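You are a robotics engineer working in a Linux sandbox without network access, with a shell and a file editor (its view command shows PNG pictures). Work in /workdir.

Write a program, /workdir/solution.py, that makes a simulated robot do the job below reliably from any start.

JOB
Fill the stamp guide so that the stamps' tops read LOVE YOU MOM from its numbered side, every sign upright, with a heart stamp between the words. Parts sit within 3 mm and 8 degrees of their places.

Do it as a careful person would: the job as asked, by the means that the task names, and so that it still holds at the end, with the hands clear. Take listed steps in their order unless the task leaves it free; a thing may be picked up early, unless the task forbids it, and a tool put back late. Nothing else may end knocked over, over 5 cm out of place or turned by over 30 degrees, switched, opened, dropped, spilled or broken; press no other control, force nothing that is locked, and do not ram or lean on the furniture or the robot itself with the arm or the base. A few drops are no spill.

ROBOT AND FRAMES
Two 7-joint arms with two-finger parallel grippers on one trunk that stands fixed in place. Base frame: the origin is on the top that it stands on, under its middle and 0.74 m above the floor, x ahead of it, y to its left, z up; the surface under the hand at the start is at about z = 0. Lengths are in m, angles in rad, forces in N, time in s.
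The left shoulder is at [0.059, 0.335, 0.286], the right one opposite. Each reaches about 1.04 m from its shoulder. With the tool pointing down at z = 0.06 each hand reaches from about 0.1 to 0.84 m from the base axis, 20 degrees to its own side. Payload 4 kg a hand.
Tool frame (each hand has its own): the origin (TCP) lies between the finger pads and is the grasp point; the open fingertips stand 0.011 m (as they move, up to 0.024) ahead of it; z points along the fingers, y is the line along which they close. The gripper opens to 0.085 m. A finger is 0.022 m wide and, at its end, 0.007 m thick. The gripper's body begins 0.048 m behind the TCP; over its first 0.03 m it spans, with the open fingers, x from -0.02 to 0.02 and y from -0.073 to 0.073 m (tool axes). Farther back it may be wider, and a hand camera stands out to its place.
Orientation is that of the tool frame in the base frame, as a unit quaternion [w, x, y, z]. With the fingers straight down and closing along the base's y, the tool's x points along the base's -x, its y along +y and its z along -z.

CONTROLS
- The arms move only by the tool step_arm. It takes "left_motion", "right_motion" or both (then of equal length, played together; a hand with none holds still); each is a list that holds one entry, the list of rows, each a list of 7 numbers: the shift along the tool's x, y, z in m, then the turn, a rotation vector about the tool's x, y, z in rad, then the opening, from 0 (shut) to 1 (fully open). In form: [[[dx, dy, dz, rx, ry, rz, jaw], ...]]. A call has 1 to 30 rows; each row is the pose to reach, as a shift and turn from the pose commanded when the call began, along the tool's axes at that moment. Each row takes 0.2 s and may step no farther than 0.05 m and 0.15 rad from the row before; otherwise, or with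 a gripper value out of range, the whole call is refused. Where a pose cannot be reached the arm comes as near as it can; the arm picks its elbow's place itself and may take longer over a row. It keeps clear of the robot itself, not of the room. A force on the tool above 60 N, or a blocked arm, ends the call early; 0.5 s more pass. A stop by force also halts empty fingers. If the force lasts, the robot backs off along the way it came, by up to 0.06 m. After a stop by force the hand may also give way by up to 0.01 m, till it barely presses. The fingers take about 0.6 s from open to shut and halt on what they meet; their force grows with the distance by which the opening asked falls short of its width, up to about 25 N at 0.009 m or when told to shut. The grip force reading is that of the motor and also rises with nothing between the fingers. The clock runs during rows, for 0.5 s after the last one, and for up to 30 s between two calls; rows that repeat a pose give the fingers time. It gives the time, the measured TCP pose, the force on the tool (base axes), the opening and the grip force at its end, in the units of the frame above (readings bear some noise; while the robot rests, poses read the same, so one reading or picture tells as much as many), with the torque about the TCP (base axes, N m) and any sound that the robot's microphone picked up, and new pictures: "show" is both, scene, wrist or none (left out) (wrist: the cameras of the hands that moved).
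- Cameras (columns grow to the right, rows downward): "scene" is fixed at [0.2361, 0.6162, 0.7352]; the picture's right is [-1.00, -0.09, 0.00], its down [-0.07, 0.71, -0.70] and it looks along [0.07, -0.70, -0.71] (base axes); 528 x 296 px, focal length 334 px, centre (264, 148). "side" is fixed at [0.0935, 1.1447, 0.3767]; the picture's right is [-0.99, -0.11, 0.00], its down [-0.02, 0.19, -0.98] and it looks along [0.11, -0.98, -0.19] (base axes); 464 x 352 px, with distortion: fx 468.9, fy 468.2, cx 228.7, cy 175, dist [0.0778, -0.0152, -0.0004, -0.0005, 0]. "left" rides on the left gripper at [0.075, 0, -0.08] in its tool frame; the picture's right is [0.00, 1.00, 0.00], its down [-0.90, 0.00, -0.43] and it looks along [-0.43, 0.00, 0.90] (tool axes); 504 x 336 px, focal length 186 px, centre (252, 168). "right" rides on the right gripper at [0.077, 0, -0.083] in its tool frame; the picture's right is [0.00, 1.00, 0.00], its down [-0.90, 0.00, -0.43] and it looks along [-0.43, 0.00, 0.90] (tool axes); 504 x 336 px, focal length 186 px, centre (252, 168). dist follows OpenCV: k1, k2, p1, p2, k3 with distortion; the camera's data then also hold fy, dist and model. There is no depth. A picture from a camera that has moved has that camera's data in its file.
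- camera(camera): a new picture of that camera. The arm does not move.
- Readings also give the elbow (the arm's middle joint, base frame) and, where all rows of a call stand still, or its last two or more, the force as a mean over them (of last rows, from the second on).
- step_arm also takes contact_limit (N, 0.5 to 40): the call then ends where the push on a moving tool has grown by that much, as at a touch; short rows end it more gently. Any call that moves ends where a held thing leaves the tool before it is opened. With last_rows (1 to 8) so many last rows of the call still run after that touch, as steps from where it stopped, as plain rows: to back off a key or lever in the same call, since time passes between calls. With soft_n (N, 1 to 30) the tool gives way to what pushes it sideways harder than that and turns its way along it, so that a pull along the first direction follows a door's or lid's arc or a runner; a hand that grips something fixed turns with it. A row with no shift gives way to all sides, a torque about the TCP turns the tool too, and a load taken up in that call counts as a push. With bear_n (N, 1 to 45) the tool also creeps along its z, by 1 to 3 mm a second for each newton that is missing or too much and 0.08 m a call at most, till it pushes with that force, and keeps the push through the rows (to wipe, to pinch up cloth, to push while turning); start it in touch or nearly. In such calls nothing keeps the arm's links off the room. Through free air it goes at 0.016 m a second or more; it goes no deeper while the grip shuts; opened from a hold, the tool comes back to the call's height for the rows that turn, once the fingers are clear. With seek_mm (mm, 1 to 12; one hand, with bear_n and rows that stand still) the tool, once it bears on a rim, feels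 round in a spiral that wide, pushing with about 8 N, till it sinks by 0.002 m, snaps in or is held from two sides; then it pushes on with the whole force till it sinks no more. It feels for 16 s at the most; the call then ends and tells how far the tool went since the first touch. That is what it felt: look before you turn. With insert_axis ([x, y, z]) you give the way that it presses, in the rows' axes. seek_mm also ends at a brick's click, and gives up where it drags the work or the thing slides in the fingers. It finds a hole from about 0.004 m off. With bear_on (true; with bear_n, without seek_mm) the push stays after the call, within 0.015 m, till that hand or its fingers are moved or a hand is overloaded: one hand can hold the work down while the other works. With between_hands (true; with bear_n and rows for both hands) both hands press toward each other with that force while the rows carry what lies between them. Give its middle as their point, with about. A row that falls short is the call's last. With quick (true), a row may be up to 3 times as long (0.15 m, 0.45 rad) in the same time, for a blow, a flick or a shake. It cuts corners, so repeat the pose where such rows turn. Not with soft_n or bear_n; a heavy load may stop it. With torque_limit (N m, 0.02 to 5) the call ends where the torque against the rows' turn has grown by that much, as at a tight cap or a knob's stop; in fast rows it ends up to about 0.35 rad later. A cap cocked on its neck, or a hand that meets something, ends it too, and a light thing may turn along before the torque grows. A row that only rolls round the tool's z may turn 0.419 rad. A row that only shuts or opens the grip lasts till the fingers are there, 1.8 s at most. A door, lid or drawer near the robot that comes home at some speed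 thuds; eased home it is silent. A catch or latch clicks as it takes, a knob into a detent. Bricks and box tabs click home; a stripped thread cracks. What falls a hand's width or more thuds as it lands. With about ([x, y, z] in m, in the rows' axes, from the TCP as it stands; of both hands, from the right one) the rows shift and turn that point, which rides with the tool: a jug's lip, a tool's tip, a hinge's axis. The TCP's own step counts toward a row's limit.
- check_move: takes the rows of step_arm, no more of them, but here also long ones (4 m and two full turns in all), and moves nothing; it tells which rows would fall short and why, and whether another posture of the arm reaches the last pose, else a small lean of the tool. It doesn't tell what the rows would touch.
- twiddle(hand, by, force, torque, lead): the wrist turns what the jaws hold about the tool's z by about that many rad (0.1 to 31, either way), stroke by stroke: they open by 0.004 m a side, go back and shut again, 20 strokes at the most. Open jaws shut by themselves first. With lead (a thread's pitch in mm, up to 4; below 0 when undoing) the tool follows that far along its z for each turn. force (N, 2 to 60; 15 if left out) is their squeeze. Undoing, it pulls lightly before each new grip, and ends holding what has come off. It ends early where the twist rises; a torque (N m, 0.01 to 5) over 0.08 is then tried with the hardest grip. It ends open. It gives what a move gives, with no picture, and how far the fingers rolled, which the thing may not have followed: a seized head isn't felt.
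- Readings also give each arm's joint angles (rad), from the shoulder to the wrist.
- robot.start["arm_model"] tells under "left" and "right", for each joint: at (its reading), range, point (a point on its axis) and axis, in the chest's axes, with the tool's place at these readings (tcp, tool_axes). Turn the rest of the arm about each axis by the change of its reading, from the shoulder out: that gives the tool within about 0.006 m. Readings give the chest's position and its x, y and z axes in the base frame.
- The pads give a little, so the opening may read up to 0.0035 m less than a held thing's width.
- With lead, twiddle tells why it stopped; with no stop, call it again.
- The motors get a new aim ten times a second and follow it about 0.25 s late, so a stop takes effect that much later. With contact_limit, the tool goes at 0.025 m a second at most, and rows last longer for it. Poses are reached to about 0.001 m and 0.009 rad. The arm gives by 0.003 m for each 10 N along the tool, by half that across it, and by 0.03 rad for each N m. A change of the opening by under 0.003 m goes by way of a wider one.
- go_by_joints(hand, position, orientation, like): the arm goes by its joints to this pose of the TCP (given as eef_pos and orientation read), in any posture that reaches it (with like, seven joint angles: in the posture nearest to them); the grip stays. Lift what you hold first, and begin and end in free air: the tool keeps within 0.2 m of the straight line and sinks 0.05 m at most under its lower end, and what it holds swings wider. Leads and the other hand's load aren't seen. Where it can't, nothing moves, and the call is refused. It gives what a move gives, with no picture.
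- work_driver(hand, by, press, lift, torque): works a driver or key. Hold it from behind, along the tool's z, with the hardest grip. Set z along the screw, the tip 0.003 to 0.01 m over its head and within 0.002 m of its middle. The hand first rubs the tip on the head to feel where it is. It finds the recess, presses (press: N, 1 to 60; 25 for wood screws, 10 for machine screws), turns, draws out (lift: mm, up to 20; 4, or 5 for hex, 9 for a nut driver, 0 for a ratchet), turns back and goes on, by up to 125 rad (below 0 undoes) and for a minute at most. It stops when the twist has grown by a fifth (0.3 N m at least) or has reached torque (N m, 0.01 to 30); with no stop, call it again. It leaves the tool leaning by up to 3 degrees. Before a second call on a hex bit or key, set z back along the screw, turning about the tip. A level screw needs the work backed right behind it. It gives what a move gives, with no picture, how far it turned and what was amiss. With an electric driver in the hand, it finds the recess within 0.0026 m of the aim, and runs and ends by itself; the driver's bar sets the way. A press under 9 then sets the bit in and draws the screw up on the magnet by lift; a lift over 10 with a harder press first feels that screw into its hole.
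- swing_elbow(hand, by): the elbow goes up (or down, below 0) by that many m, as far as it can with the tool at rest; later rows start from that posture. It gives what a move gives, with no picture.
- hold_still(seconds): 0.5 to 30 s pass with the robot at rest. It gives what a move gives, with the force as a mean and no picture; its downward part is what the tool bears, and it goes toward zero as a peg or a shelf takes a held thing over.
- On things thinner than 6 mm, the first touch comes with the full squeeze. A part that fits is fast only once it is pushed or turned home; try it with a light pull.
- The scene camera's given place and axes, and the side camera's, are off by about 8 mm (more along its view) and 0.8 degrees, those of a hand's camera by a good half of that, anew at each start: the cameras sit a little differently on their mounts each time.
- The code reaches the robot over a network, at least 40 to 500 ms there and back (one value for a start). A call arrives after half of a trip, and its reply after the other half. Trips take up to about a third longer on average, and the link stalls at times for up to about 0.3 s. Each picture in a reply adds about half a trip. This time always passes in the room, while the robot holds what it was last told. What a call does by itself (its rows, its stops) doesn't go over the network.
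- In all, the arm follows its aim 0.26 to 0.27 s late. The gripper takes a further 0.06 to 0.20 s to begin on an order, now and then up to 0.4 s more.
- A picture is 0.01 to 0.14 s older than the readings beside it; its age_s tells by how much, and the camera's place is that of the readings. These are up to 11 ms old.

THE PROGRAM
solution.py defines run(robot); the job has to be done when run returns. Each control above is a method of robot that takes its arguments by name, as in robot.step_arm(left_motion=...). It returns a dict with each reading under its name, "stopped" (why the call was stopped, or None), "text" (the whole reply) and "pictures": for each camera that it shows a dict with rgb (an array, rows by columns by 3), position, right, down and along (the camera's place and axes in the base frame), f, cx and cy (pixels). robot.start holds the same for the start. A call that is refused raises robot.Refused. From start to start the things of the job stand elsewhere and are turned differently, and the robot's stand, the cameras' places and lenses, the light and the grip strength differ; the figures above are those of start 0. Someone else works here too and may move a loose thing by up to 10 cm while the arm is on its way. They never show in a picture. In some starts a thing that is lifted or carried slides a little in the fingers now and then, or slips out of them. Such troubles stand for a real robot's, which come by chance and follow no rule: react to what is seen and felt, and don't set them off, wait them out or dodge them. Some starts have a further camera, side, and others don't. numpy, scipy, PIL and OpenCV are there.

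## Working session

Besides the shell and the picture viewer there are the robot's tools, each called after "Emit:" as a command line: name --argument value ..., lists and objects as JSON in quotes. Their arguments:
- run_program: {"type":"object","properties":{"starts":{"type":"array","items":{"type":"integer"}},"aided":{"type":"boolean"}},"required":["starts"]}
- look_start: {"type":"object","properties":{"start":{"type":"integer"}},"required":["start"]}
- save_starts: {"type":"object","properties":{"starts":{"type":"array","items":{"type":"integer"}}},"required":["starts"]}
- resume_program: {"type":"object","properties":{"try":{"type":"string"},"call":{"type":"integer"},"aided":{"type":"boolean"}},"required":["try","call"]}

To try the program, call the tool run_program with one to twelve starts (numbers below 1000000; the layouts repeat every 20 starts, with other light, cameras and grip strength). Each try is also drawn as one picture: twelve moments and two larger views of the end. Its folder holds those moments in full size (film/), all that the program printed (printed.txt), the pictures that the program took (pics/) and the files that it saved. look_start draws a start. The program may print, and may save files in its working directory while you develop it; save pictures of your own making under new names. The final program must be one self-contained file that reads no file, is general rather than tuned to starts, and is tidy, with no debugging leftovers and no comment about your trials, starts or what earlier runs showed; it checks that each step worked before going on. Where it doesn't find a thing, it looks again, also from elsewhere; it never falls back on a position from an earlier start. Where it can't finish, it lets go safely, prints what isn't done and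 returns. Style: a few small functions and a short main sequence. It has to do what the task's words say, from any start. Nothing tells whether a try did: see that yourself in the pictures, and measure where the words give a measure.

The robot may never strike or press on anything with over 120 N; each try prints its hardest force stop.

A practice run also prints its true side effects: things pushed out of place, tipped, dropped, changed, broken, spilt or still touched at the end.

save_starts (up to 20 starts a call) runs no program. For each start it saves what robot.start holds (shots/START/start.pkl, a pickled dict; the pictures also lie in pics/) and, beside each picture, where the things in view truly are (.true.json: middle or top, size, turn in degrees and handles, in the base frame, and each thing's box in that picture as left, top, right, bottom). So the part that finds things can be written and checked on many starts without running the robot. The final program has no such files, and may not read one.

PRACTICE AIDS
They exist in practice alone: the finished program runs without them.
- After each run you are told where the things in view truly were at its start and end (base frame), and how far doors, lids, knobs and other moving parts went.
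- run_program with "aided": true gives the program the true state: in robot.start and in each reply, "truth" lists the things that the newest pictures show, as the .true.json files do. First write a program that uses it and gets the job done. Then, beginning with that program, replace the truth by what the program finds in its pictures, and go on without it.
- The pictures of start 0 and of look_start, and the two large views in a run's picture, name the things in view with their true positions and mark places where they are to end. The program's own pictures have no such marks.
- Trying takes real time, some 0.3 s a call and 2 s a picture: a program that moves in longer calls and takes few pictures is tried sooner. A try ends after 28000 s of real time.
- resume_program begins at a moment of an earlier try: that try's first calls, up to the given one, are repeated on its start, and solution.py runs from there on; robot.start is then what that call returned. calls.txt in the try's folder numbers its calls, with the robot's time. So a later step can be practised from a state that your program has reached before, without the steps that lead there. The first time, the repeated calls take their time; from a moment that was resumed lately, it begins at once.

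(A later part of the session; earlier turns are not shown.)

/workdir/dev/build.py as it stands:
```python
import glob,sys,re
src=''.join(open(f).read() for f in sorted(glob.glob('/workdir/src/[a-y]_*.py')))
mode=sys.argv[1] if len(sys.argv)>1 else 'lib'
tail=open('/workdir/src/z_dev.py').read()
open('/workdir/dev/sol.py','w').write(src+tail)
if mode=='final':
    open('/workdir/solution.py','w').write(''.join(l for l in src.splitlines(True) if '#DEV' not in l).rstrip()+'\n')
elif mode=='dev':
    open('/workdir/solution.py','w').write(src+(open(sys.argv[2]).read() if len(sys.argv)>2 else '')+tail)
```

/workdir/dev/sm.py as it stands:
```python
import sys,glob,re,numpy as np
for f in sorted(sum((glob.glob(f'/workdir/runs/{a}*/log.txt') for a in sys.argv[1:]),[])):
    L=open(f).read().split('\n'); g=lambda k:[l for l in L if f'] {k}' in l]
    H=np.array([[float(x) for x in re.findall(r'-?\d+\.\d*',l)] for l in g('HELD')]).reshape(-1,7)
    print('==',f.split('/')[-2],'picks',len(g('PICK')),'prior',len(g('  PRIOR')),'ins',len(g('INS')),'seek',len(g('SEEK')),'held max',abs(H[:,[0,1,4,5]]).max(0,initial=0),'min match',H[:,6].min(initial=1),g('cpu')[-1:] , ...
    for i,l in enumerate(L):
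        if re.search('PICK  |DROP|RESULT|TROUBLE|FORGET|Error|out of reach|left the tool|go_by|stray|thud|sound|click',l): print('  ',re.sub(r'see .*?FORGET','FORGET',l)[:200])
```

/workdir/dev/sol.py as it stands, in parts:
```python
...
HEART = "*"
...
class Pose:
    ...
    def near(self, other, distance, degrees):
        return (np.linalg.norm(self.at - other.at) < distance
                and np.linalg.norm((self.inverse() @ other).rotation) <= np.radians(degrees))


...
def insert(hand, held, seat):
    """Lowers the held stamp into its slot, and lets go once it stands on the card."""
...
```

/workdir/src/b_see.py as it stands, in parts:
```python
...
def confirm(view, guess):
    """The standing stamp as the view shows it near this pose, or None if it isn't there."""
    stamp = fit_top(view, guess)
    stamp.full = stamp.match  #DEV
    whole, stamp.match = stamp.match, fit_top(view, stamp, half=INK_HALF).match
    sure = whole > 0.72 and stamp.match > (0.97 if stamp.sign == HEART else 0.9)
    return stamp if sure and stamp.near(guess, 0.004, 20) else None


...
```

View /workdir/dev/a.png

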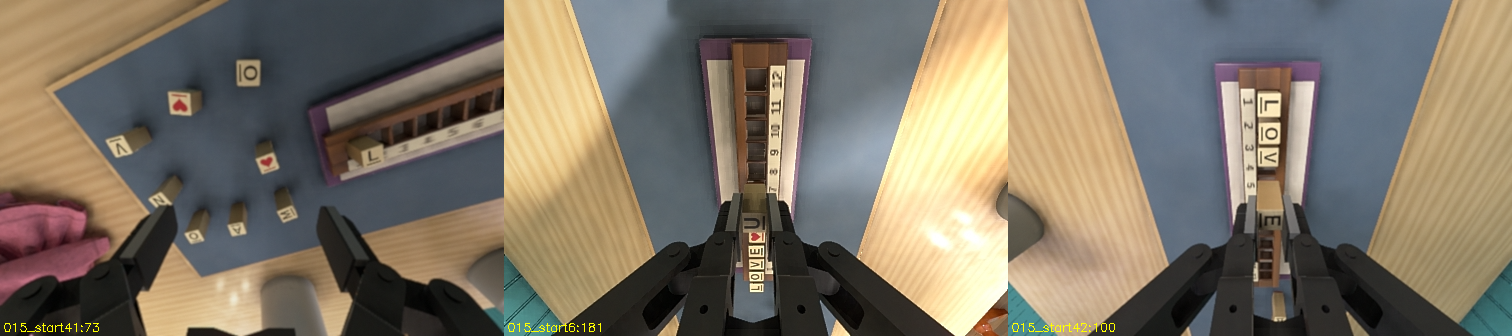

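```bash
cd /workdir; export OMP_NUM_THREADS=1 OPENBLAS_NUM_THREADS=1; python3 - <<'E'
import sys; sys.path.insert(0,'dev'); from ed import sub
sub('b_see.py','''    sure = whole > 0.72 and stamp.match > (0.97 if stamp.sign == HEART else 0.9)
    return stamp if sure and stamp.near(guess, 0.004, 20) else None''','''    margin = stamp.match - (0.97 if stamp.sign == HEART else 0.9)
    return stamp if margin > 0 and whole + 2 * margin > 0.76 and stamp.near(guess, 0.004, 20) else None''')
E
python3 dev/build.py dev; grep -h -o -E ' [A-Z*]9[0-3](NEW\[[^]]*\])?' runs/01[345]*/log.txt | sort | uniq -c | sort -rn | head -20
```

```text
      3  S93
      1  S92
      1  M92
      1  M91
      1  L91NEW[0.275 0.311 0.046]
      1  A93NEW[ 0.338 -0.023  0.058]
```

Emit:
run_program --starts '[44,45,46,47,48,49]' --aided true

```text
start 44: the program ran to its end; ended at 693 s after 276 calls; force stops 0; side effects: none; picture: runs/016_start44/film.png
truly, at the start (base frame, m): letter stamp middle [0.43, 0.177, 0.027], turned 90.0 degrees; letter stamp middle [0.311, -0.185, 0.027], turned -90.0 degrees; letter stamp middle [0.43, 0.287, 0.027], turned 83.0 degrees; letter stamp middle [0.43, -0.203, 0.027], turned -84.0 degrees; heart stamp middle [0.37, 0.177, 0.027], turned -90.0 degrees; letter stamp middle [0.43, -0.313, 0.027], turned -174.0 degrees; letter stamp middle [0.31, 0.287, 0.027], turned 100.0 degrees; letter stamp middle [0.31, -0.313, 0.027], turned -6.0 degrees; heart stamp middle [0.412, 0.251, 0.027], turned -100.0 degrees; letter stamp middle [0.37, -0.258, 0.027], turned -3.0 degrees; letter stamp middle [0.372, 0.244, 0.027], turned -47.0 degrees; letter stamp middle [0.31, 0.177, 0.027], turned 6.0 degrees; letter n stamp middle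 [0.37, 0.287, 0.027], turned -82.0 degrees; letter r stamp middle [0.37, -0.203, 0.027], turned 172.0 degrees; letter t stamp middle [0.43, -0.258, 0.027], turned 3.0 degrees; letter a stamp middle [0.31, 0.232, 0.027], turned 83.0 degrees
truly, at the end (base frame, m): letter stamp middle [0.35, 0.097, 0.039], turned -90.0 degrees; letter stamp middle [0.35, -0.023, 0.039], turned -90.0 degrees; letter stamp middle [0.35, 0.057, 0.039], turned -90.0 degrees; letter stamp middle [0.35, 0.037, 0.039], turned -90.0 degrees; heart stamp middle [0.35, 0.017, 0.039], turned -89.0 degrees; letter stamp middle [0.351, -0.003, 0.039], turned -90.0 degrees; letter stamp middle [0.351, -0.103, 0.039], turned -90.0 degrees; letter stamp middle [0.35, -0.042, 0.039], turned -90.0 degrees; heart stamp middle [0.35, -0.062, 0.039], turned -90.0 degrees; letter stamp middle [0.351, -0.083, 0.039], turned -89.0 degrees; letter stamp middle [0.35, 0.077, 0.039], turned -90.0 degrees; letter stamp middle [0.351, -0.123, 0.039], turned -90.0 degrees; letter s stamp middle [0.37, -0.313, 0.027], turned -97.0 degrees; letter n stamp middle [0.37, 0.287, 0.027], turned -82.0 degrees; letter t stamp middle [0.43, -0.258, 0.027], turned 3.0 degrees; pink t-shirt middle [0.326, 0.527, 0.032], its own corners (two of the hem, then the upper outer ends) [[0.24, 0.512, 0.002], [0.318, 0.531, 0.001], [0.374, 0.428, 0.001], [0.269, 0.6, 0.001]], the middle of its top edge [0.415, 0.499, 0.002], 20% lying open
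A step did not work: the stamp has slid in the fingers

start 45: the program ran to its end; ended at 616 s after 243 calls; force stops 0; side effects: none; picture: runs/016_start45/film.png
truly, at the start (base frame, m): letter stamp middle [0.43, 0.227, 0.027], turned 90.0 degrees; letter stamp middle [0.307, -0.166, 0.027], turned 131.0 degrees; letter stamp middle [0.43, 0.337, 0.027], turned 83.0 degrees; letter stamp middle [0.43, -0.153, 0.027], turned -84.0 degrees; heart stamp middle [0.37, 0.227, 0.027], turned -90.0 degrees; letter stamp middle [0.43, -0.263, 0.027], turned -174.0 degrees; letter stamp middle [0.31, 0.337, 0.027], turned 100.0 degrees; letter stamp middle [0.321, -0.248, 0.027], turned -113.0 degrees; heart stamp middle [0.43, 0.282, 0.027], turned -90.0 degrees; letter stamp middle [0.386, -0.212, 0.027], turned 137.0 degrees; letter stamp middle [0.37, 0.282, 0.027], turned 85.0 degrees; letter stamp middle [0.31, 0.227, 0.027], turned 6.0 degrees; letter r stamp middle [0.37, -0.153, 0.027], turned 172.0 degrees; letter n stamp middle [0.37, 0.337, 0.027], turned -82.0 degrees; letter t stamp middle [0.43, -0.208, 0.027], turned 3.0 degrees; letter a stamp middle [0.31, 0.282, 0.027], turned 83.0 degrees
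truly, at the end (base frame, m): letter stamp middle [0.35, 0.147, 0.039], turned -90.0 degrees; letter stamp middle [0.35, 0.027, 0.039], turned -89.0 degrees; letter stamp middle [0.35, 0.107, 0.039], turned -90.0 degrees; letter stamp middle [0.35, 0.087, 0.039], turned -90.0 degrees; heart stamp middle [0.35, 0.067, 0.039], turned -91.0 degrees; letter stamp middle [0.35, 0.047, 0.039], turned -90.0 degrees; letter stamp middle [0.35, -0.053, 0.039], turned -90.0 degrees; letter stamp middle [0.35, 0.007, 0.039], turned -90.0 degrees; heart stamp middle [0.35, -0.013, 0.039], turned -90.0 degrees; letter stamp middle [0.35, -0.033, 0.039], turned -90.0 degrees; letter stamp middle [0.35, 0.127, 0.039], turned -90.0 degrees; letter stamp middle [0.35, -0.073, 0.039], turned -90.0 degrees; letter n stamp middle [0.37, 0.337, 0.027], turned -82.0 degrees; letter s stamp middle [0.37, -0.263, 0.027], turned -97.0 degrees; letter a stamp middle [0.31, 0.282, 0.027], turned 83.0 degrees; letter t stamp middle [0.43, -0.208, 0.027], turned 3.0 degrees

start 46: the program ran to its end; ended at 628 s after 243 calls; force stops 0; side effects: none; picture: runs/016_start46/film.png
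truly, at the start (base frame, m): letter stamp middle [0.43, 0.177, 0.027], turned 90.0 degrees; letter stamp middle [0.31, -0.203, 0.027], turned -87.0 degrees; letter stamp middle [0.43, 0.287, 0.027], turned 83.0 degrees; letter stamp middle [0.43, -0.203, 0.027], turned -84.0 degrees; heart stamp middle [0.37, 0.177, 0.027], turned -90.0 degrees; letter stamp middle [0.43, -0.313, 0.027], turned -174.0 degrees; letter stamp middle [0.31, 0.287, 0.027], turned 100.0 degrees; letter stamp middle [0.31, -0.313, 0.027], turned -6.0 degrees; heart stamp middle [0.43, 0.232, 0.027], turned -90.0 degrees; letter stamp middle [0.37, -0.258, 0.027], turned -3.0 degrees; letter stamp middle [0.38, 0.244, 0.027], turned -38.0 degrees; letter stamp middle [0.31, 0.177, 0.027], turned 6.0 degrees; letter t stamp middle [0.43, -0.258, 0.027], turned 3.0 degrees; letter n stamp middle [0.37, 0.287, 0.027], turned -82.0 degrees; letter a stamp middle [0.31, 0.232, 0.027], turned 83.0 degrees; letter r stamp middle [0.37, -0.203, 0.027], turned 172.0 degrees
truly, at the end (base frame, m): letter stamp middle [0.35, 0.097, 0.039], turned -90.0 degrees; letter stamp middle [0.35, -0.023, 0.039], turned -90.0 degrees; letter stamp middle [0.35, 0.057, 0.039], turned -90.0 degrees; letter stamp middle [0.35, 0.037, 0.039], turned -90.0 degrees; heart stamp middle [0.35, 0.017, 0.039], turned -90.0 degrees; letter stamp middle [0.35, -0.003, 0.039], turned -90.0 degrees; letter stamp middle [0.35, -0.103, 0.039], turned -90.0 degrees; letter stamp middle [0.35, -0.043, 0.039], turned -90.0 degrees; heart stamp middle [0.35, -0.063, 0.039], turned -90.0 degrees; letter stamp middle [0.35, -0.083, 0.039], turned -90.0 degrees; letter stamp middle [0.35, 0.077, 0.039], turned -90.0 degrees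; letter stamp middle [0.35, -0.123, 0.039], turned -90.0 degrees; letter s stamp middle [0.37, -0.313, 0.027], turned -97.0 degrees; letter n stamp middle [0.37, 0.287, 0.027], turned -82.0 degrees; letter t stamp middle [0.43, -0.258, 0.027], turned 3.0 degrees; pink t-shirt middle [0.326, 0.527, 0.032], its own corners (two of the hem, then the upper outer ends) [[0.24, 0.512, 0.002], [0.318, 0.531, 0.001], [0.374, 0.428, 0.001], [0.269, 0.6, 0.001]], the middle of its top edge [0.415, 0.499, 0.002], 20% lying open

start 47: the program ran to its end; ended at 753 s after 291 calls; force stops 0; side effects: none; picture: runs/016_start47/film.png
truly, at the start (base frame, m): letter stamp middle [0.38, 0.277, 0.027], turned 90.0 degrees; letter stamp middle [0.26, -0.103, 0.027], turned -87.0 degrees; letter stamp middle [0.38, 0.387, 0.027], turned 83.0 degrees; letter stamp middle [0.386, -0.084, 0.027], turned 18.0 degrees; heart stamp middle [0.32, 0.277, 0.027], turned -90.0 degrees; letter stamp middle [0.387, -0.198, 0.027], turned -37.0 degrees; letter stamp middle [0.26, 0.387, 0.027], turned 100.0 degrees; letter stamp middle [0.273, -0.199, 0.027], turned 139.0 degrees; heart stamp middle [0.368, 0.33, 0.027], turned 172.0 degrees; letter stamp middle [0.32, -0.158, 0.027], turned -3.0 degrees; letter stamp middle [0.32, 0.332, 0.027], turned 85.0 degrees; letter stamp middle [0.26, 0.277, 0.027], turned 6.0 degrees; letter t stamp middle [0.38, -0.158, 0.027], turned 3.0 degrees; letter r stamp middle [0.32, -0.103, 0.027], turned 172.0 degrees; letter n stamp middle [0.32, 0.387, 0.027], turned -82.0 degrees; letter s stamp middle [0.32, -0.213, 0.027], turned -97.0 degrees
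truly, at the end (base frame, m): letter stamp middle [0.301, 0.198, 0.039], turned -90.0 degrees; letter stamp middle [0.3, 0.077, 0.039], turned -90.0 degrees; letter stamp middle [0.3, 0.157, 0.039], turned -91.0 degrees; letter stamp middle [0.3, 0.137, 0.039], turned -90.0 degrees; heart stamp middle [0.3, 0.117, 0.039], turned -90.0 degrees; letter stamp middle [0.3, 0.097, 0.039], turned -90.0 degrees; letter stamp middle [0.3, -0.002, 0.039], turned -90.0 degrees; letter stamp middle [0.3, 0.057, 0.039], turned -90.0 degrees; heart stamp middle [0.3, 0.037, 0.039], turned -90.0 degrees; letter stamp middle [0.3, 0.017, 0.039], turned -90.0 degrees; letter stamp middle [0.3, 0.178, 0.039], turned -90.0 degrees; letter stamp middle [0.3, -0.022, 0.039], turned -91.0 degrees; letter n stamp middle [0.32, 0.387, 0.027], turned -82.0 degrees; letter a stamp middle [0.26, 0.332, 0.027], turned 83.0 degrees; letter s stamp middle [0.32, -0.213, 0.027], turned -97.0 degrees; letter t stamp middle [0.38, -0.158, 0.027], turned 3.0 degrees
A step did not work: no loose stamp shows M

start 48: the program ran to its end; ended at 877 s after 339 calls; force stops 0; side effects: none; picture: runs/016_start48/film.png
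truly, at the start (base frame, m): letter stamp middle [0.38, 0.227, 0.027], turned 90.0 degrees; letter stamp middle [0.26, -0.153, 0.027], turned -87.0 degrees; letter stamp middle [0.38, 0.337, 0.027], turned 83.0 degrees; letter stamp middle [0.398, -0.158, 0.027], turned 92.0 degrees; heart stamp middle [0.32, 0.227, 0.027], turned -90.0 degrees; letter stamp middle [0.396, -0.264, 0.027], turned 83.0 degrees; letter stamp middle [0.26, 0.337, 0.027], turned 100.0 degrees; letter stamp middle [0.275, -0.28, 0.027], turned 154.0 degrees; heart stamp middle [0.38, 0.282, 0.027], turned -90.0 degrees; letter stamp middle [0.32, -0.208, 0.027], turned -3.0 degrees; letter stamp middle [0.32, 0.282, 0.027], turned 85.0 degrees; letter stamp middle [0.26, 0.227, 0.027], turned 6.0 degrees; letter n stamp middle [0.32, 0.337, 0.027], turned -82.0 degrees; letter t stamp middle [0.38, -0.208, 0.027], turned 3.0 degrees; letter a stamp middle [0.26, 0.282, 0.027], turned 83.0 degrees; letter r stamp middle [0.32, -0.153, 0.027], turned 172.0 degrees
truly, at the end (base frame, m): letter stamp middle [0.3, 0.147, 0.039], turned -90.0 degrees; letter stamp middle [0.3, 0.027, 0.039], turned -90.0 degrees; letter stamp middle [0.3, 0.107, 0.039], turned -91.0 degrees; letter stamp middle [0.3, 0.087, 0.039], turned -90.0 degrees; heart stamp middle [0.3, 0.067, 0.039], turned -90.0 degrees; letter stamp middle [0.3, 0.047, 0.039], turned -89.0 degrees; letter stamp middle [0.3, -0.053, 0.039], turned -90.0 degrees; letter stamp middle [0.3, 0.007, 0.039], turned -90.0 degrees; heart stamp middle [0.3, -0.013, 0.039], turned -90.0 degrees; letter stamp middle [0.3, -0.033, 0.039], turned -90.0 degrees; letter stamp middle [0.3, 0.127, 0.039], turned -90.0 degrees; letter stamp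 middle [0.3, -0.073, 0.039], turned -90.0 degrees; letter n stamp middle [0.32, 0.337, 0.027], turned -82.0 degrees; letter s stamp middle [0.32, -0.263, 0.027], turned -97.0 degrees; letter t stamp middle [0.38, -0.208, 0.027], turned 3.0 degrees; letter a stamp middle [0.26, 0.282, 0.027], turned 83.0 degrees
A step did not work: stopped in row 12 (left hand): the held thing left the tool; the commanded pose is now the measured one
A step did not work: the stamp has slid in the fingers

start 49: the program ran to its end; ended at 687 s after 282 calls; force stops 0; side effects: none; picture: runs/016_start49/film.png
truly, at the start (base frame, m): letter stamp middle [0.38, 0.177, 0.027], turned 90.0 degrees; letter stamp middle [0.26, -0.203, 0.027], turned -87.0 degrees; letter stamp middle [0.38, 0.287, 0.027], turned 83.0 degrees; letter stamp middle [0.38, -0.203, 0.027], turned -84.0 degrees; heart stamp middle [0.32, 0.177, 0.027], turned -90.0 degrees; letter stamp middle [0.38, -0.313, 0.027], turned -174.0 degrees; letter stamp middle [0.26, 0.287, 0.027], turned 100.0 degrees; letter stamp middle [0.26, -0.313, 0.027], turned -6.0 degrees; heart stamp middle [0.38, 0.232, 0.027], turned -90.0 degrees; letter stamp middle [0.312, -0.267, 0.027], turned 88.0 degrees; letter stamp middle [0.33, 0.238, 0.027], turned 119.0 degrees; letter stamp middle [0.252, 0.165, 0.027], turned 61.0 degrees; letter n stamp middle [0.32, 0.287, 0.027], turned -82.0 degrees; letter a stamp middle [0.26, 0.232, 0.027], turned 83.0 degrees; letter t stamp middle [0.38, -0.258, 0.027], turned 3.0 degrees; letter r stamp middle [0.32, -0.203, 0.027], turned 172.0 degrees
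truly, at the end (base frame, m): letter stamp middle [0.3, 0.097, 0.039], turned -90.0 degrees; letter stamp middle [0.3, -0.023, 0.039], turned -90.0 degrees; letter stamp middle [0.3, 0.057, 0.039], turned -90.0 degrees; letter stamp middle [0.3, 0.037, 0.039], turned -90.0 degrees; heart stamp middle [0.3, 0.017, 0.039], turned -90.0 degrees; letter stamp middle [0.3, -0.003, 0.039], turned -90.0 degrees; letter stamp middle [0.3, -0.103, 0.039], turned -90.0 degrees; letter stamp middle [0.3, -0.043, 0.039], turned -90.0 degrees; heart stamp middle [0.3, -0.063, 0.039], turned -90.0 degrees; letter stamp middle [0.3, -0.083, 0.039], turned -90.0 degrees; letter stamp middle [0.3, 0.077, 0.039], turned -90.0 degrees; letter stamp middle [0.3, -0.123, 0.039], turned -90.0 degrees; letter s stamp middle [0.32, -0.313, 0.027], turned -97.0 degrees; letter t stamp middle [0.38, -0.258, 0.027], turned 3.0 degrees; letter n stamp middle [0.32, 0.287, 0.027], turned -82.0 degrees; pink t-shirt middle [0.276, 0.526, 0.032], its own corners (two of the hem, then the upper outer ends) [[0.191, 0.512, 0.002], [0.268, 0.53, 0.001], [0.324, 0.428, 0.001], [0.219, 0.6, 0.001]], the middle of its top edge [0.366, 0.499, 0.002], 20% lying open
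```

```bash
cd /workdir; python3 dev/sm.py 016 | sed -E 's/flat \[[^]]*\]//' | grep -v -E '\] stray|TROUBLE dropped|## step_arm stopped' | cut -c1-150
```

```text
== 016_start44 picks 13 prior 0 ins 12 seek 2 held max [1.6866 0.3885 3.7    2.3   ] min match 0.9471 ['[276] cpu 184.5037'] [275] survey 18 DTSROMMU*
   [156] TROUBLE the stamp has slid in the fingers
== 016_start45 picks 12 prior 1 ins 12 seek 0 held max [1.172  0.3659 3.9    1.4   ] min match 0.961 ['[243] cpu 137.7022'] [242] survey 18 RTDSOM*YU*
== 016_start46 picks 12 prior 4 ins 12 seek 0 held max [0.7763 0.3043 2.8    1.9   ] min match 0.972 ['[243] cpu 158.7358'] [242] survey 18 DTRSMOM*E*
== 016_start47 picks 14 prior 0 ins 12 seek 2 held max [0.8592 0.2395 5.5    2.2   ] min match 0.9487 ['[291] cpu 202.4232'] [290] survey 18 TRSDMMO**
   [213]   FORGET M [0.26   0.2771 0.046 ] None
   [228] TROUBLE no loose stamp shows M
== 016_start48 picks 17 prior 0 ins 12 seek 0 held max [ 0.3599  0.7609  7.5    17.4   ] min match 0.0 ['[339] cpu 222.1953'] [338] survey 18 RTSDMO*U
   [115] TROUBLE stopped in row 12 (left hand): the held thing left the tool; the commanded pose is now the measured one
   [199] TROUBLE the stamp has slid in the fingers
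== 016_start49 picks 15 prior 0 ins 12 seek 0 held max [0.7272 0.2411 2.7    0.8   ] min match 0.9692 ['[282] cpu 186.8415'] [281] survey 18 TRDSMO**Y
```

```bash
cd /workdir && export OMP_NUM_THREADS=1 OPENBLAS_NUM_THREADS=1 && python3 dev/build.py final && python3 dev/lint.py; wc -l solution.py; sed -n 1,380p solution.py
```

```text
unused set()
unread attrs {'pose_at'}
long [] lines 1096
1096 solution.py
"""Fills the stamp guide so that it reads LOVE YOU MOM, with a heart between the words."""
import contextlib
import functools
import itertools
from collections import Counter, namedtuple
from dataclasses import dataclass

import cv2
import numpy as np
from scipy import ndimage, stats
from scipy.optimize import differential_evolution, least_squares
from scipy.spatial.transform import Rotation

HEART = "*"
PHRASE = HEART.join(["LOVE", "YOU", "MOM"])

# The things, in m. In a stamp's or the guide's own axes, x is the way of reading and y is "up" on the page.
MAT_Z, CARD_Z, RIM_Z = 0.008, 0.020, 0.0332
WIDTH, LENGTH, PITCH, INK_HALF = 0.016, 0.038, 0.020, 0.0068
STAMP_BOX = ((-WIDTH / 2, -WIDTH / 2, -LENGTH), (WIDTH / 2, WIDTH / 2, 0))
Layer = namedtuple("Layer", "end low high z colour")
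MAT = Layer(0.355, -0.145, 0.145, MAT_Z, (80, 100, 130))
BASE = Layer(0.140, -0.045, 0.045, 0.018, (110, 70, 130))
CARD = Layer(0.125, -0.040, 0.040, CARD_Z, (195, 190, 190))
FRAME = Layer(0.134, -0.0235, 0.0175, 0.033, (130, 85, 55))
SLOTS = Layer(0.119, -0.009, 0.009, RIM_Z, (75, 60, 55))
STRIP = Layer(0.120, -0.0222, -0.0111, RIM_Z, (205, 200, 180))
LAYERS = (MAT, BASE, CARD, FRAME, SLOTS, STRIP)

# The robot, in m.
SHOULDER, CAMERA = np.array([0.059, 0.335, 0.286]), np.array([0.077, 0, -0.083])
WRIST, REACH = 0.31, (0.256, 0.70)
TIPS, FULL_OPENING = 0.0235, 0.085
TRAVEL_Z, NEAREST_X = 0.112, 0.17
MOST_TRIES = 8
UP = np.array([0.0, 0.0, 1.0])
DOWNWARD = np.diag([-1.0, 1.0, -1.0])
QUARTERS, HEADINGS = np.radians(np.arange(0, 360, 90)), np.radians(np.arange(0, 360, 30))

# The pictures: their blur in px, and the points at which a stamp's top is compared, closely (m) and roughly (mm).
BLUR, GRAY = 1.1, np.float32([0.15, 0.6, 0.25])
FACE = np.array([(x, y, 0) for y in range(-19, 20) for x in range(-19, 20)]) * 0.0005
DISC = np.array([(y, x) for y in range(-7, 8) for x in range(-7, 8) if np.hypot(x, y) < 7.3])

# Pen strokes of the signs as x, y, x, y, ... in mm from the middle of a stamp's top; the heart is filled.
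PEN, UNDERLINE = 1.5, ((-5.45, -6.35), (5.45, -5.15))
SIGNS = {
    "L": [(-2.5, 5.6, -2.5, -2.5, 3, -2.5)],
    "O": [(0, 5.7, 2.4, 5, 3.5, 3.5, 3.9, 1.3, 3.2, -1.1, 1.8, -2.3, 0, -2.6, -1.8, -2.3, -3.2, -1.1,
           -3.9, 1.3, -3.5, 3.5, -2.4, 5, 0, 5.7)],
    "V": [(-3.5, 5.7, 0, -3.1, 3.5, 5.7)],
    "E": [(3.1, 5.6, -2.8, 5.6, -2.8, -2.5, 3.3, -2.5), (-2.8, 1.6, 2.7, 1.6)],
    "Y": [(-3.3, 5.7, -0.2, 0.8, 2.9, 5.7), (-0.2, 0.8, -0.2, -2.6)],
    "U": [(-3.2, 5.6, -3.2, -0.7, -2, -2.1, 0, -2.6, 2, -2.1, 3.1, -0.7, 3.1, 5.6)],
    "M": [(-4.2, -2.6, -4.2, 5.7, -3, 5.7, 0, -2.6, 3, 5.7, 4.2, 5.7, 4.2, -2.6)],
    "A": [(-3.7, -2.7, 0, 6.3, 3.7, -2.7), (-2.2, 0, 2.2, 0)],
    "D": [(-3.3, -2.5, -3.3, 5.6, 0.7, 5.6, 2.9, 4.1, 3.5, 1.4, 2.7, -1.2, 0.7, -2.5, -3.3, -2.5)],
    "N": [(-3.3, -2.7, -3.3, 5.7, -2.6, 5.7, 2.5, -2.7, 3.2, -2.7, 3.2, 5.7)],
    "R": [(-3.2, -2.6, -3.2, 5.6, 2.2, 5.6, 3.5, 3.3, 1.7, 1.1, -3.2, 1.1), (0.7, 1, 3.3, -2.7)],
    "S": [(2.9, 4.6, 1.2, 5.6, -1.2, 5.6, -2.8, 4.5, -2.4, 2.5, 2.9, 0.8, 3.3, -1.2, 1.8, -2.5, -1.2, -2.5,
           -3.1, -1.3)],
    "T": [(-3.1, 5.6, 3.5, 5.6), (0.2, 5.6, 0.2, -2.6)],
    HEART: [(0, 4, 1.7, 5.7, 4.2, 5.6, 5.8, 3.5, 5.2, 1, 1, -2.7, 0, -4.1, -1, -2.7, -5.2, 1, -5.8, 3.5,
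             -4.2, 5.6, -1.7, 5.7)],
}


class Trouble(Exception):
    """A step did not work."""


def attempt(step, *arguments):
    """Runs a step, and tells whether it worked."""
    try:
        step(*arguments)
    except Trouble as trouble:
        print("A step did not work:", trouble)
        return False
    return True


def turn(vector):
    return Rotation.from_rotvec(vector).as_matrix()


def tipped(heading, tilt, roll):
    return turn(heading * UP) @ turn([0, tilt, 0]) @ turn(roll * UP)


def wrap(angle):
    return (angle + np.pi) % (2 * np.pi) - np.pi


def at_height(point, z):
    return np.array([point[0], point[1], z])


def apart(a, b):
    """The level distance between two points."""
    return float(np.hypot(a[0] - b[0], a[1] - b[1]))


def lattice(xs, ys):
    """Points of the plane z = 0, with a row for each y and a column for each x."""
    x, y = np.meshgrid(xs, ys)
    return np.stack([x, y, np.zeros_like(x)], -1)


def span(half, step):
    return np.arange(-round(half / step), round(half / step) + 1) * step


def box_points(box, step):
    sides = [np.linspace(low, high, int((high - low) / step) + 2) for low, high in zip(*box)]
    return np.stack(np.meshgrid(*sides), -1).reshape(-1, 3)


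def outside(layer, local):
    """How far points in the guide's axes lie outside a layer's outline; below 0 within it."""
    x, y = local[..., 0], local[..., 1]
    return np.maximum(abs(x) - layer.end, np.maximum(layer.low - y, y - layer.high))


def layer_box(layer):
    return (-layer.end, layer.low, 0), (layer.end, layer.high, layer.z)


def gripper_boxes(opening):
    """The room that the fingers, the body and the camera take up, in the tool's axes."""
    gap, tips = opening / 2, TIPS - 0.012 * (opening / FULL_OPENING) ** 3
    fingers = [((-0.011, gap, tips - 0.038), (0.011, gap + 0.008, tips)),
               ((-0.011, gap, tips - 0.038), (0.011, gap + 0.015, tips - 0.006)),
               ((-0.02, gap, -0.048), (0.02, gap + 0.035, tips - 0.038))]
    mirrored = [((low[0], -high[1], low[2]), (high[0], -low[1], high[2])) for low, high in fingers]
    return fingers + mirrored + [((-0.02, -0.073, -0.078), (0.02, 0.073, -0.048)),
                                 ((-0.045, -0.073, -0.2), (0.045, 0.073, -0.078)),
                                 ((0.05, -0.03, -0.12), (0.105, 0.03, -0.07))]


@dataclass(eq=False)
class Pose:
    """A place with axes as columns: of the TCP, of the middle of a stamp's top, or of the guide on the table."""
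    at: np.ndarray
    axes: np.ndarray
    sign: str = ""
    match: float = 0.0

    @property
    def yaw(self):
        return float(np.arctan2(-self.axes[0, 1], self.axes[1, 1]))

    @property
    def rotation(self):
        return Rotation.from_matrix(self.axes).as_rotvec()

    @property
    def upright(self):
        return self.axes[2, 2] > 0.99

    def point(self, local):
        return self.at + np.asarray(local) @ self.axes.T

    def local(self, points):
        return (points - self.at) @ self.axes

    def shifted(self, shift):
        return Pose(self.at + shift, self.axes, self.sign)

    def at_height(self, z):
        return Pose(at_height(self.at, z), self.axes, self.sign)

    def inverse(self):
        return Pose(-self.at @ self.axes, self.axes.T)

    def __matmul__(self, other):
        return Pose(self.point(other.at), self.axes @ other.axes, other.sign)

    def near(self, other, distance, degrees):
        return (np.linalg.norm(self.at - other.at) < distance
                and np.linalg.norm((self.inverse() @ other).rotation) <= np.radians(degrees))


# ---------------------------------------------------------------- seeing

def camera_axes(picture):
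    return np.array([picture["right"], picture["down"], picture["along"]], float).T


class View:
    """A hand camera's picture. The mount is the camera's shift from the TCP and its turn, in its given axes."""

    def __init__(self, picture, tool, opening, mount):
        self.rgb = cv2.GaussianBlur(np.asarray(picture["rgb"], np.float32), (0, 0), 0.9)
        self.gray = ndimage.spline_filter(self.rgb @ GRAY)
        self.focal, self.centre = picture["f"], np.array([picture["cx"], picture["cy"]]) - 0.5
        self.tool, self.given_axes = tool, camera_axes(picture)
        self.gripper = [(tool, np.array(box) + [[-0.003], [0.003]]) for box in gripper_boxes(opening)[:-1]]
        self.remount(mount)

    def remount(self, mount):
        self.eye = self.tool.at + self.given_axes @ mount[:3]
        self.axes = self.given_axes @ turn(mount[3:])

    def project(self, points):
        local = (points - self.eye) @ self.axes
        return self.focal * local[..., :2] / np.maximum(local[..., 2:], 1e-3) + self.centre

    def shows(self, points, margin=2):
        """Which of the points are in the picture and not behind the gripper."""
        pixels = self.project(points)
        inside = ((pixels > margin) & (pixels < np.array(self.gray.shape[::-1]) - 1 - margin)).all(-1)
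        return inside & np.all([ray_depths(self.eye, points - self.eye, *solid) > 1 for solid in self.gripper], 0)

    def brightness(self, points):
        pixels = self.project(points)
        return ndimage.map_coordinates(self.gray, [pixels[..., 1], pixels[..., 0]], prefilter=False, mode="nearest")

    def colours(self, points):
        return cv2.remap(self.rgb, self.project(points).astype(np.float32), None, cv2.INTER_LINEAR,
                         borderMode=cv2.BORDER_REPLICATE)

    def rays(self):
        rows, columns = self.gray.shape
        return ((lattice(np.arange(columns), np.arange(rows)) - [*self.centre, 0]) / self.focal + UP) @ self.axes.T

    def around(self, point, radius):
        """Which pixels look this near past the point."""
        rays = self.rays()
        return np.linalg.norm(np.cross(rays, point - self.eye), axis=-1) < radius * np.linalg.norm(rays, axis=-1)

    def makes_out(self, stamp):
        """Whether a standing stamp's sign would be whole and large enough in the picture to be read."""
        pixels_per_mm = np.linalg.norm(self.project(stamp.point(0.001 * np.eye(3)[:2])) - self.project(stamp.at), -2)
        return (pixels_per_mm > 0.8 and apart(stamp.at, self.eye) < 1.3 * (self.eye - stamp.at)[2]
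                and self.shows(stamp.point(0.6 * FACE), 6).all())


def ray_depths(eye, rays, pose, box):
    """How far along each ray it meets the box; infinite where it passes by."""
    first, second = ((np.array(corner) - pose.local(eye)) / (rays @ pose.axes + 1e-12) for corner in box)
    enters, leaves = np.minimum(first, second).max(-1), np.maximum(first, second).min(-1)
    return np.where((enters < leaves) & (enters > 0), enters, np.inf)


@functools.cache
def draw_sign(sign):
    """The ink on a stamp's top: 26 mm square at 20 px a mm."""
    def pixels(mm):
        return np.round(np.reshape(mm, (-1, 2)) * 20 + 260).astype(np.int32)
    ink = np.zeros((521, 521), np.float32)
    strokes = [pixels(stroke) for stroke in SIGNS[sign]]
    if sign == HEART:
        cv2.fillPoly(ink, strokes, 1)
    else:
        cv2.polylines(ink, strokes, False, 1, round(PEN * 20))
    return cv2.rectangle(ink, *pixels(UNDERLINE).tolist(), 1, -1)


@functools.cache
def face_layers(sign):
    """The parts that add up to a top's look, at 4 px a mm: the blank top, what lies on its four sides, the ink."""
    x, y = np.meshgrid(span(13, 0.05), span(13, 0.05))
    top = np.maximum(abs(x), abs(y)) < 500 * WIDTH
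    layers = [top, *(~top & (a > abs(b)) for a, b in ((x, y), (-x, y), (y, x), (-y, x))), draw_sign(sign)]
    return [cv2.blur(np.float32(layer), (5, 5))[::5, ::5] for layer in layers]


def face_model(view, stamp):
    """What a top's look at the FACE points is made of: uneven light, its blurred layers, and more or less blur."""
    pixels = view.project(stamp.point(lattice(span(0.003, 0.00025), span(0.003, 0.00025)))) - view.project(stamp.at)

    def blurred(layer, blur=BLUR):
        kernel = np.exp(-(pixels ** 2).sum(-1) / (2 * blur ** 2))
        return cv2.filter2D(layer, -1, kernel / kernel.sum())[14:-14:2, 14:-14:2].ravel()

    sharp = face_layers(stamp.sign)
    layers, face = [blurred(layer) for layer in sharp], 0.8 * sharp[0] - sharp[-1]
    haze = blurred(face, 1.1 * BLUR) - blurred(face, 0.9 * BLUR)
    x, y, _ = FACE.T / WIDTH
    shades = [(layers[0] - 0.7 * layers[-1]) * shade for shade in (x, y, x * y, x * x - 0.08, y * y - 0.08)]
    return np.array(shades + layers + [haze], float).T


def normalised(rows):
    """Rows of brightness at the DISC points, rid of their mean, their slope and their scale."""
    rows = rows - rows.mean(-1, keepdims=True) - rows @ DISC @ np.linalg.pinv(DISC)
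    return rows / (np.linalg.norm(rows, axis=-1, keepdims=True) + 1e-6)


@functools.cache
def turned_signs():
    """The look of each sign at the DISC points, turned in steps of ten degrees."""
    looks = []
    for sign in SIGNS:
        top, *_, ink = face_layers(sign)
        face = cv2.GaussianBlur(0.3 * top - ink, (0, 0), 4)
        for yaw in np.radians(np.arange(0, 360, 10)):
            local = DISC[:, ::-1] @ turn(yaw * UP)[:2, :2]
            looks.append(ndimage.map_coordinates(face, local.T[::-1] * 4 + 52, order=1))
    return normalised(np.array(looks))


def fit_top(view, guess, freedoms=(0, 1, 5), half=0.01):
    """Shifts (0 to 2) and turns (3 to 5) a stamp in its own axes till so much of its top fits the picture."""
    used = abs(FACE).max(1) < half
    basis, mixing = np.linalg.qr(face_model(view, guess)[used])

    def moved(steps):
        change = steps @ np.eye(6)[list(freedoms)]
        return Pose(guess.point(change[:3] / 1000), guess.axes @ turn(change[3:] / 8), guess.sign)

    def misfit(steps):
        seen = view.brightness(moved(steps).point(FACE[used]))
        parts = seen @ basis
        return (seen - basis @ parts) / (abs(parts[-2]) + 1)

    fit = least_squares(misfit, np.zeros(len(freedoms)), ftol=1e-4, xtol=1e-3, max_nfev=15)
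    stamp = moved(fit.x)
    blank, *_, ink, haze = np.linalg.solve(mixing, view.brightness(stamp.point(FACE[used])) @ basis)[-7:]
    if 0.3 * blank < -ink < 1.2 * blank and abs(haze) < -4 * ink:
        stamp.match = float(1 / np.sqrt(1 + 2 * fit.cost))
    return stamp


def find_tops(view, plane, half, least=0.88):
    """The stamps whose tops lie in a square of this plane."""
    points = plane.point(lattice(span(half, 0.001), span(half, 0.001)))
    colours = view.colours(points)
    gray = cv2.GaussianBlur(colours @ GRAY, (0, 0), 0.5)
    blank = cv2.morphologyEx(gray, cv2.MORPH_CLOSE, np.ones((9, 9)))
    likely = cv2.blur(blank - gray, (11, 11)) > 0.045 * blank
    likely &= cv2.blur(colours[..., 0] - 0.9 * colours[..., 2], (11, 11)) > 0
    likely &= np.linalg.norm(points - view.eye, axis=-1) < 0.3
    likely[likely] = view.shows(points[likely], 8)
    cells = np.argwhere(likely[7:-7, 7:-7]) + 7
    patches = gray[cells[:, :1] + DISC[:, 0], cells[:, 1:] + DISC[:, 1]]
    scores = (normalised(patches) @ turned_signs().T).reshape(len(cells), len(SIGNS), 36)
    red, green, _ = colours[tuple(cells.T)].T
    scores[(red > 1.6 * green)[:, None] != [sign == HEART for sign in SIGNS]] = 0
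    best, stamps = scores.max((1, 2)), []
    while len(best) and best.max() > 0.72:
        distances = np.linalg.norm(cells - cells[best.argmax()], axis=1)
        near, fits = np.flatnonzero(distances < 4.5), []
        rivals = scores[near]
        while len(fits) < 4 and rivals.max() > best.max() - 0.08 and (not fits or fits[0].match > 0.5):
            cell, sign, step = np.unravel_index(rivals.argmax(), rivals.shape)
            rivals[:, sign, np.arange(step - 4, step + 5) % 36] = 0
            axes = plane.axes @ turn(np.radians(10 * step) * UP)
            fits.append(fit_top(view, Pose(points[tuple(cells[near[cell]])], axes, list(SIGNS)[sign])))
        stamps.append(max(fits, key=lambda fit: fit.match))
        best[distances < (14 if stamps[-1].match > least else 5)] = 0
    return [stamp for stamp in stamps if stamp.match > least and view.shows(stamp.point(0.6 * FACE)).all()]


def confirm(view, guess):
    """The standing stamp as the view shows it near this pose, or None if it isn't there."""
    stamp = fit_top(view, guess)
    whole, stamp.match = stamp.match, fit_top(view, stamp, half=INK_HALF).match
    margin = stamp.match - (0.97 if stamp.sign == HEART else 0.9)
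    return stamp if margin > 0 and whole + 2 * margin > 0.76 and stamp.near(guess, 0.004, 20) else None


def find_standing(view, guide):
    """The stamps that stand on the table, the mat or the guide."""
    stamps = []
    for seen in find_tops(view, Pose(at_height(view.eye, 0.052), np.eye(3)), 0.2, least=0.7):
        fits, ray = [], seen.at - view.eye
        for floor, within, beside in ((0, None, MAT), (MAT_Z, MAT, BASE), (CARD_Z, BASE, None), (RIM_Z, FRAME, None)):
            top = view.eye + ray * (floor + LENGTH - view.eye[2]) / ray[2]
            if (not within or outside(within, guide.local(top)) < 0.012) and \
                    (not beside or outside(beside, guide.local(top)) > 0.004):
                fits.append(fit_top(view, Pose(top, seen.axes, seen.sign)))
        if fits:
            stamps.append(confirm(view, max(fits, key=lambda fit: fit.match)))
    return [stamp for stamp in stamps if stamp and view.makes_out(stamp)]


def spot_guide(view):
    """The rough pose of the guide, if the picture shows it."""
    outline, square = lattice(span(0.15, 0.002), span(0.056, 0.002)), lattice(span(0.4, 0.002), span(0.4, 0.002))
```

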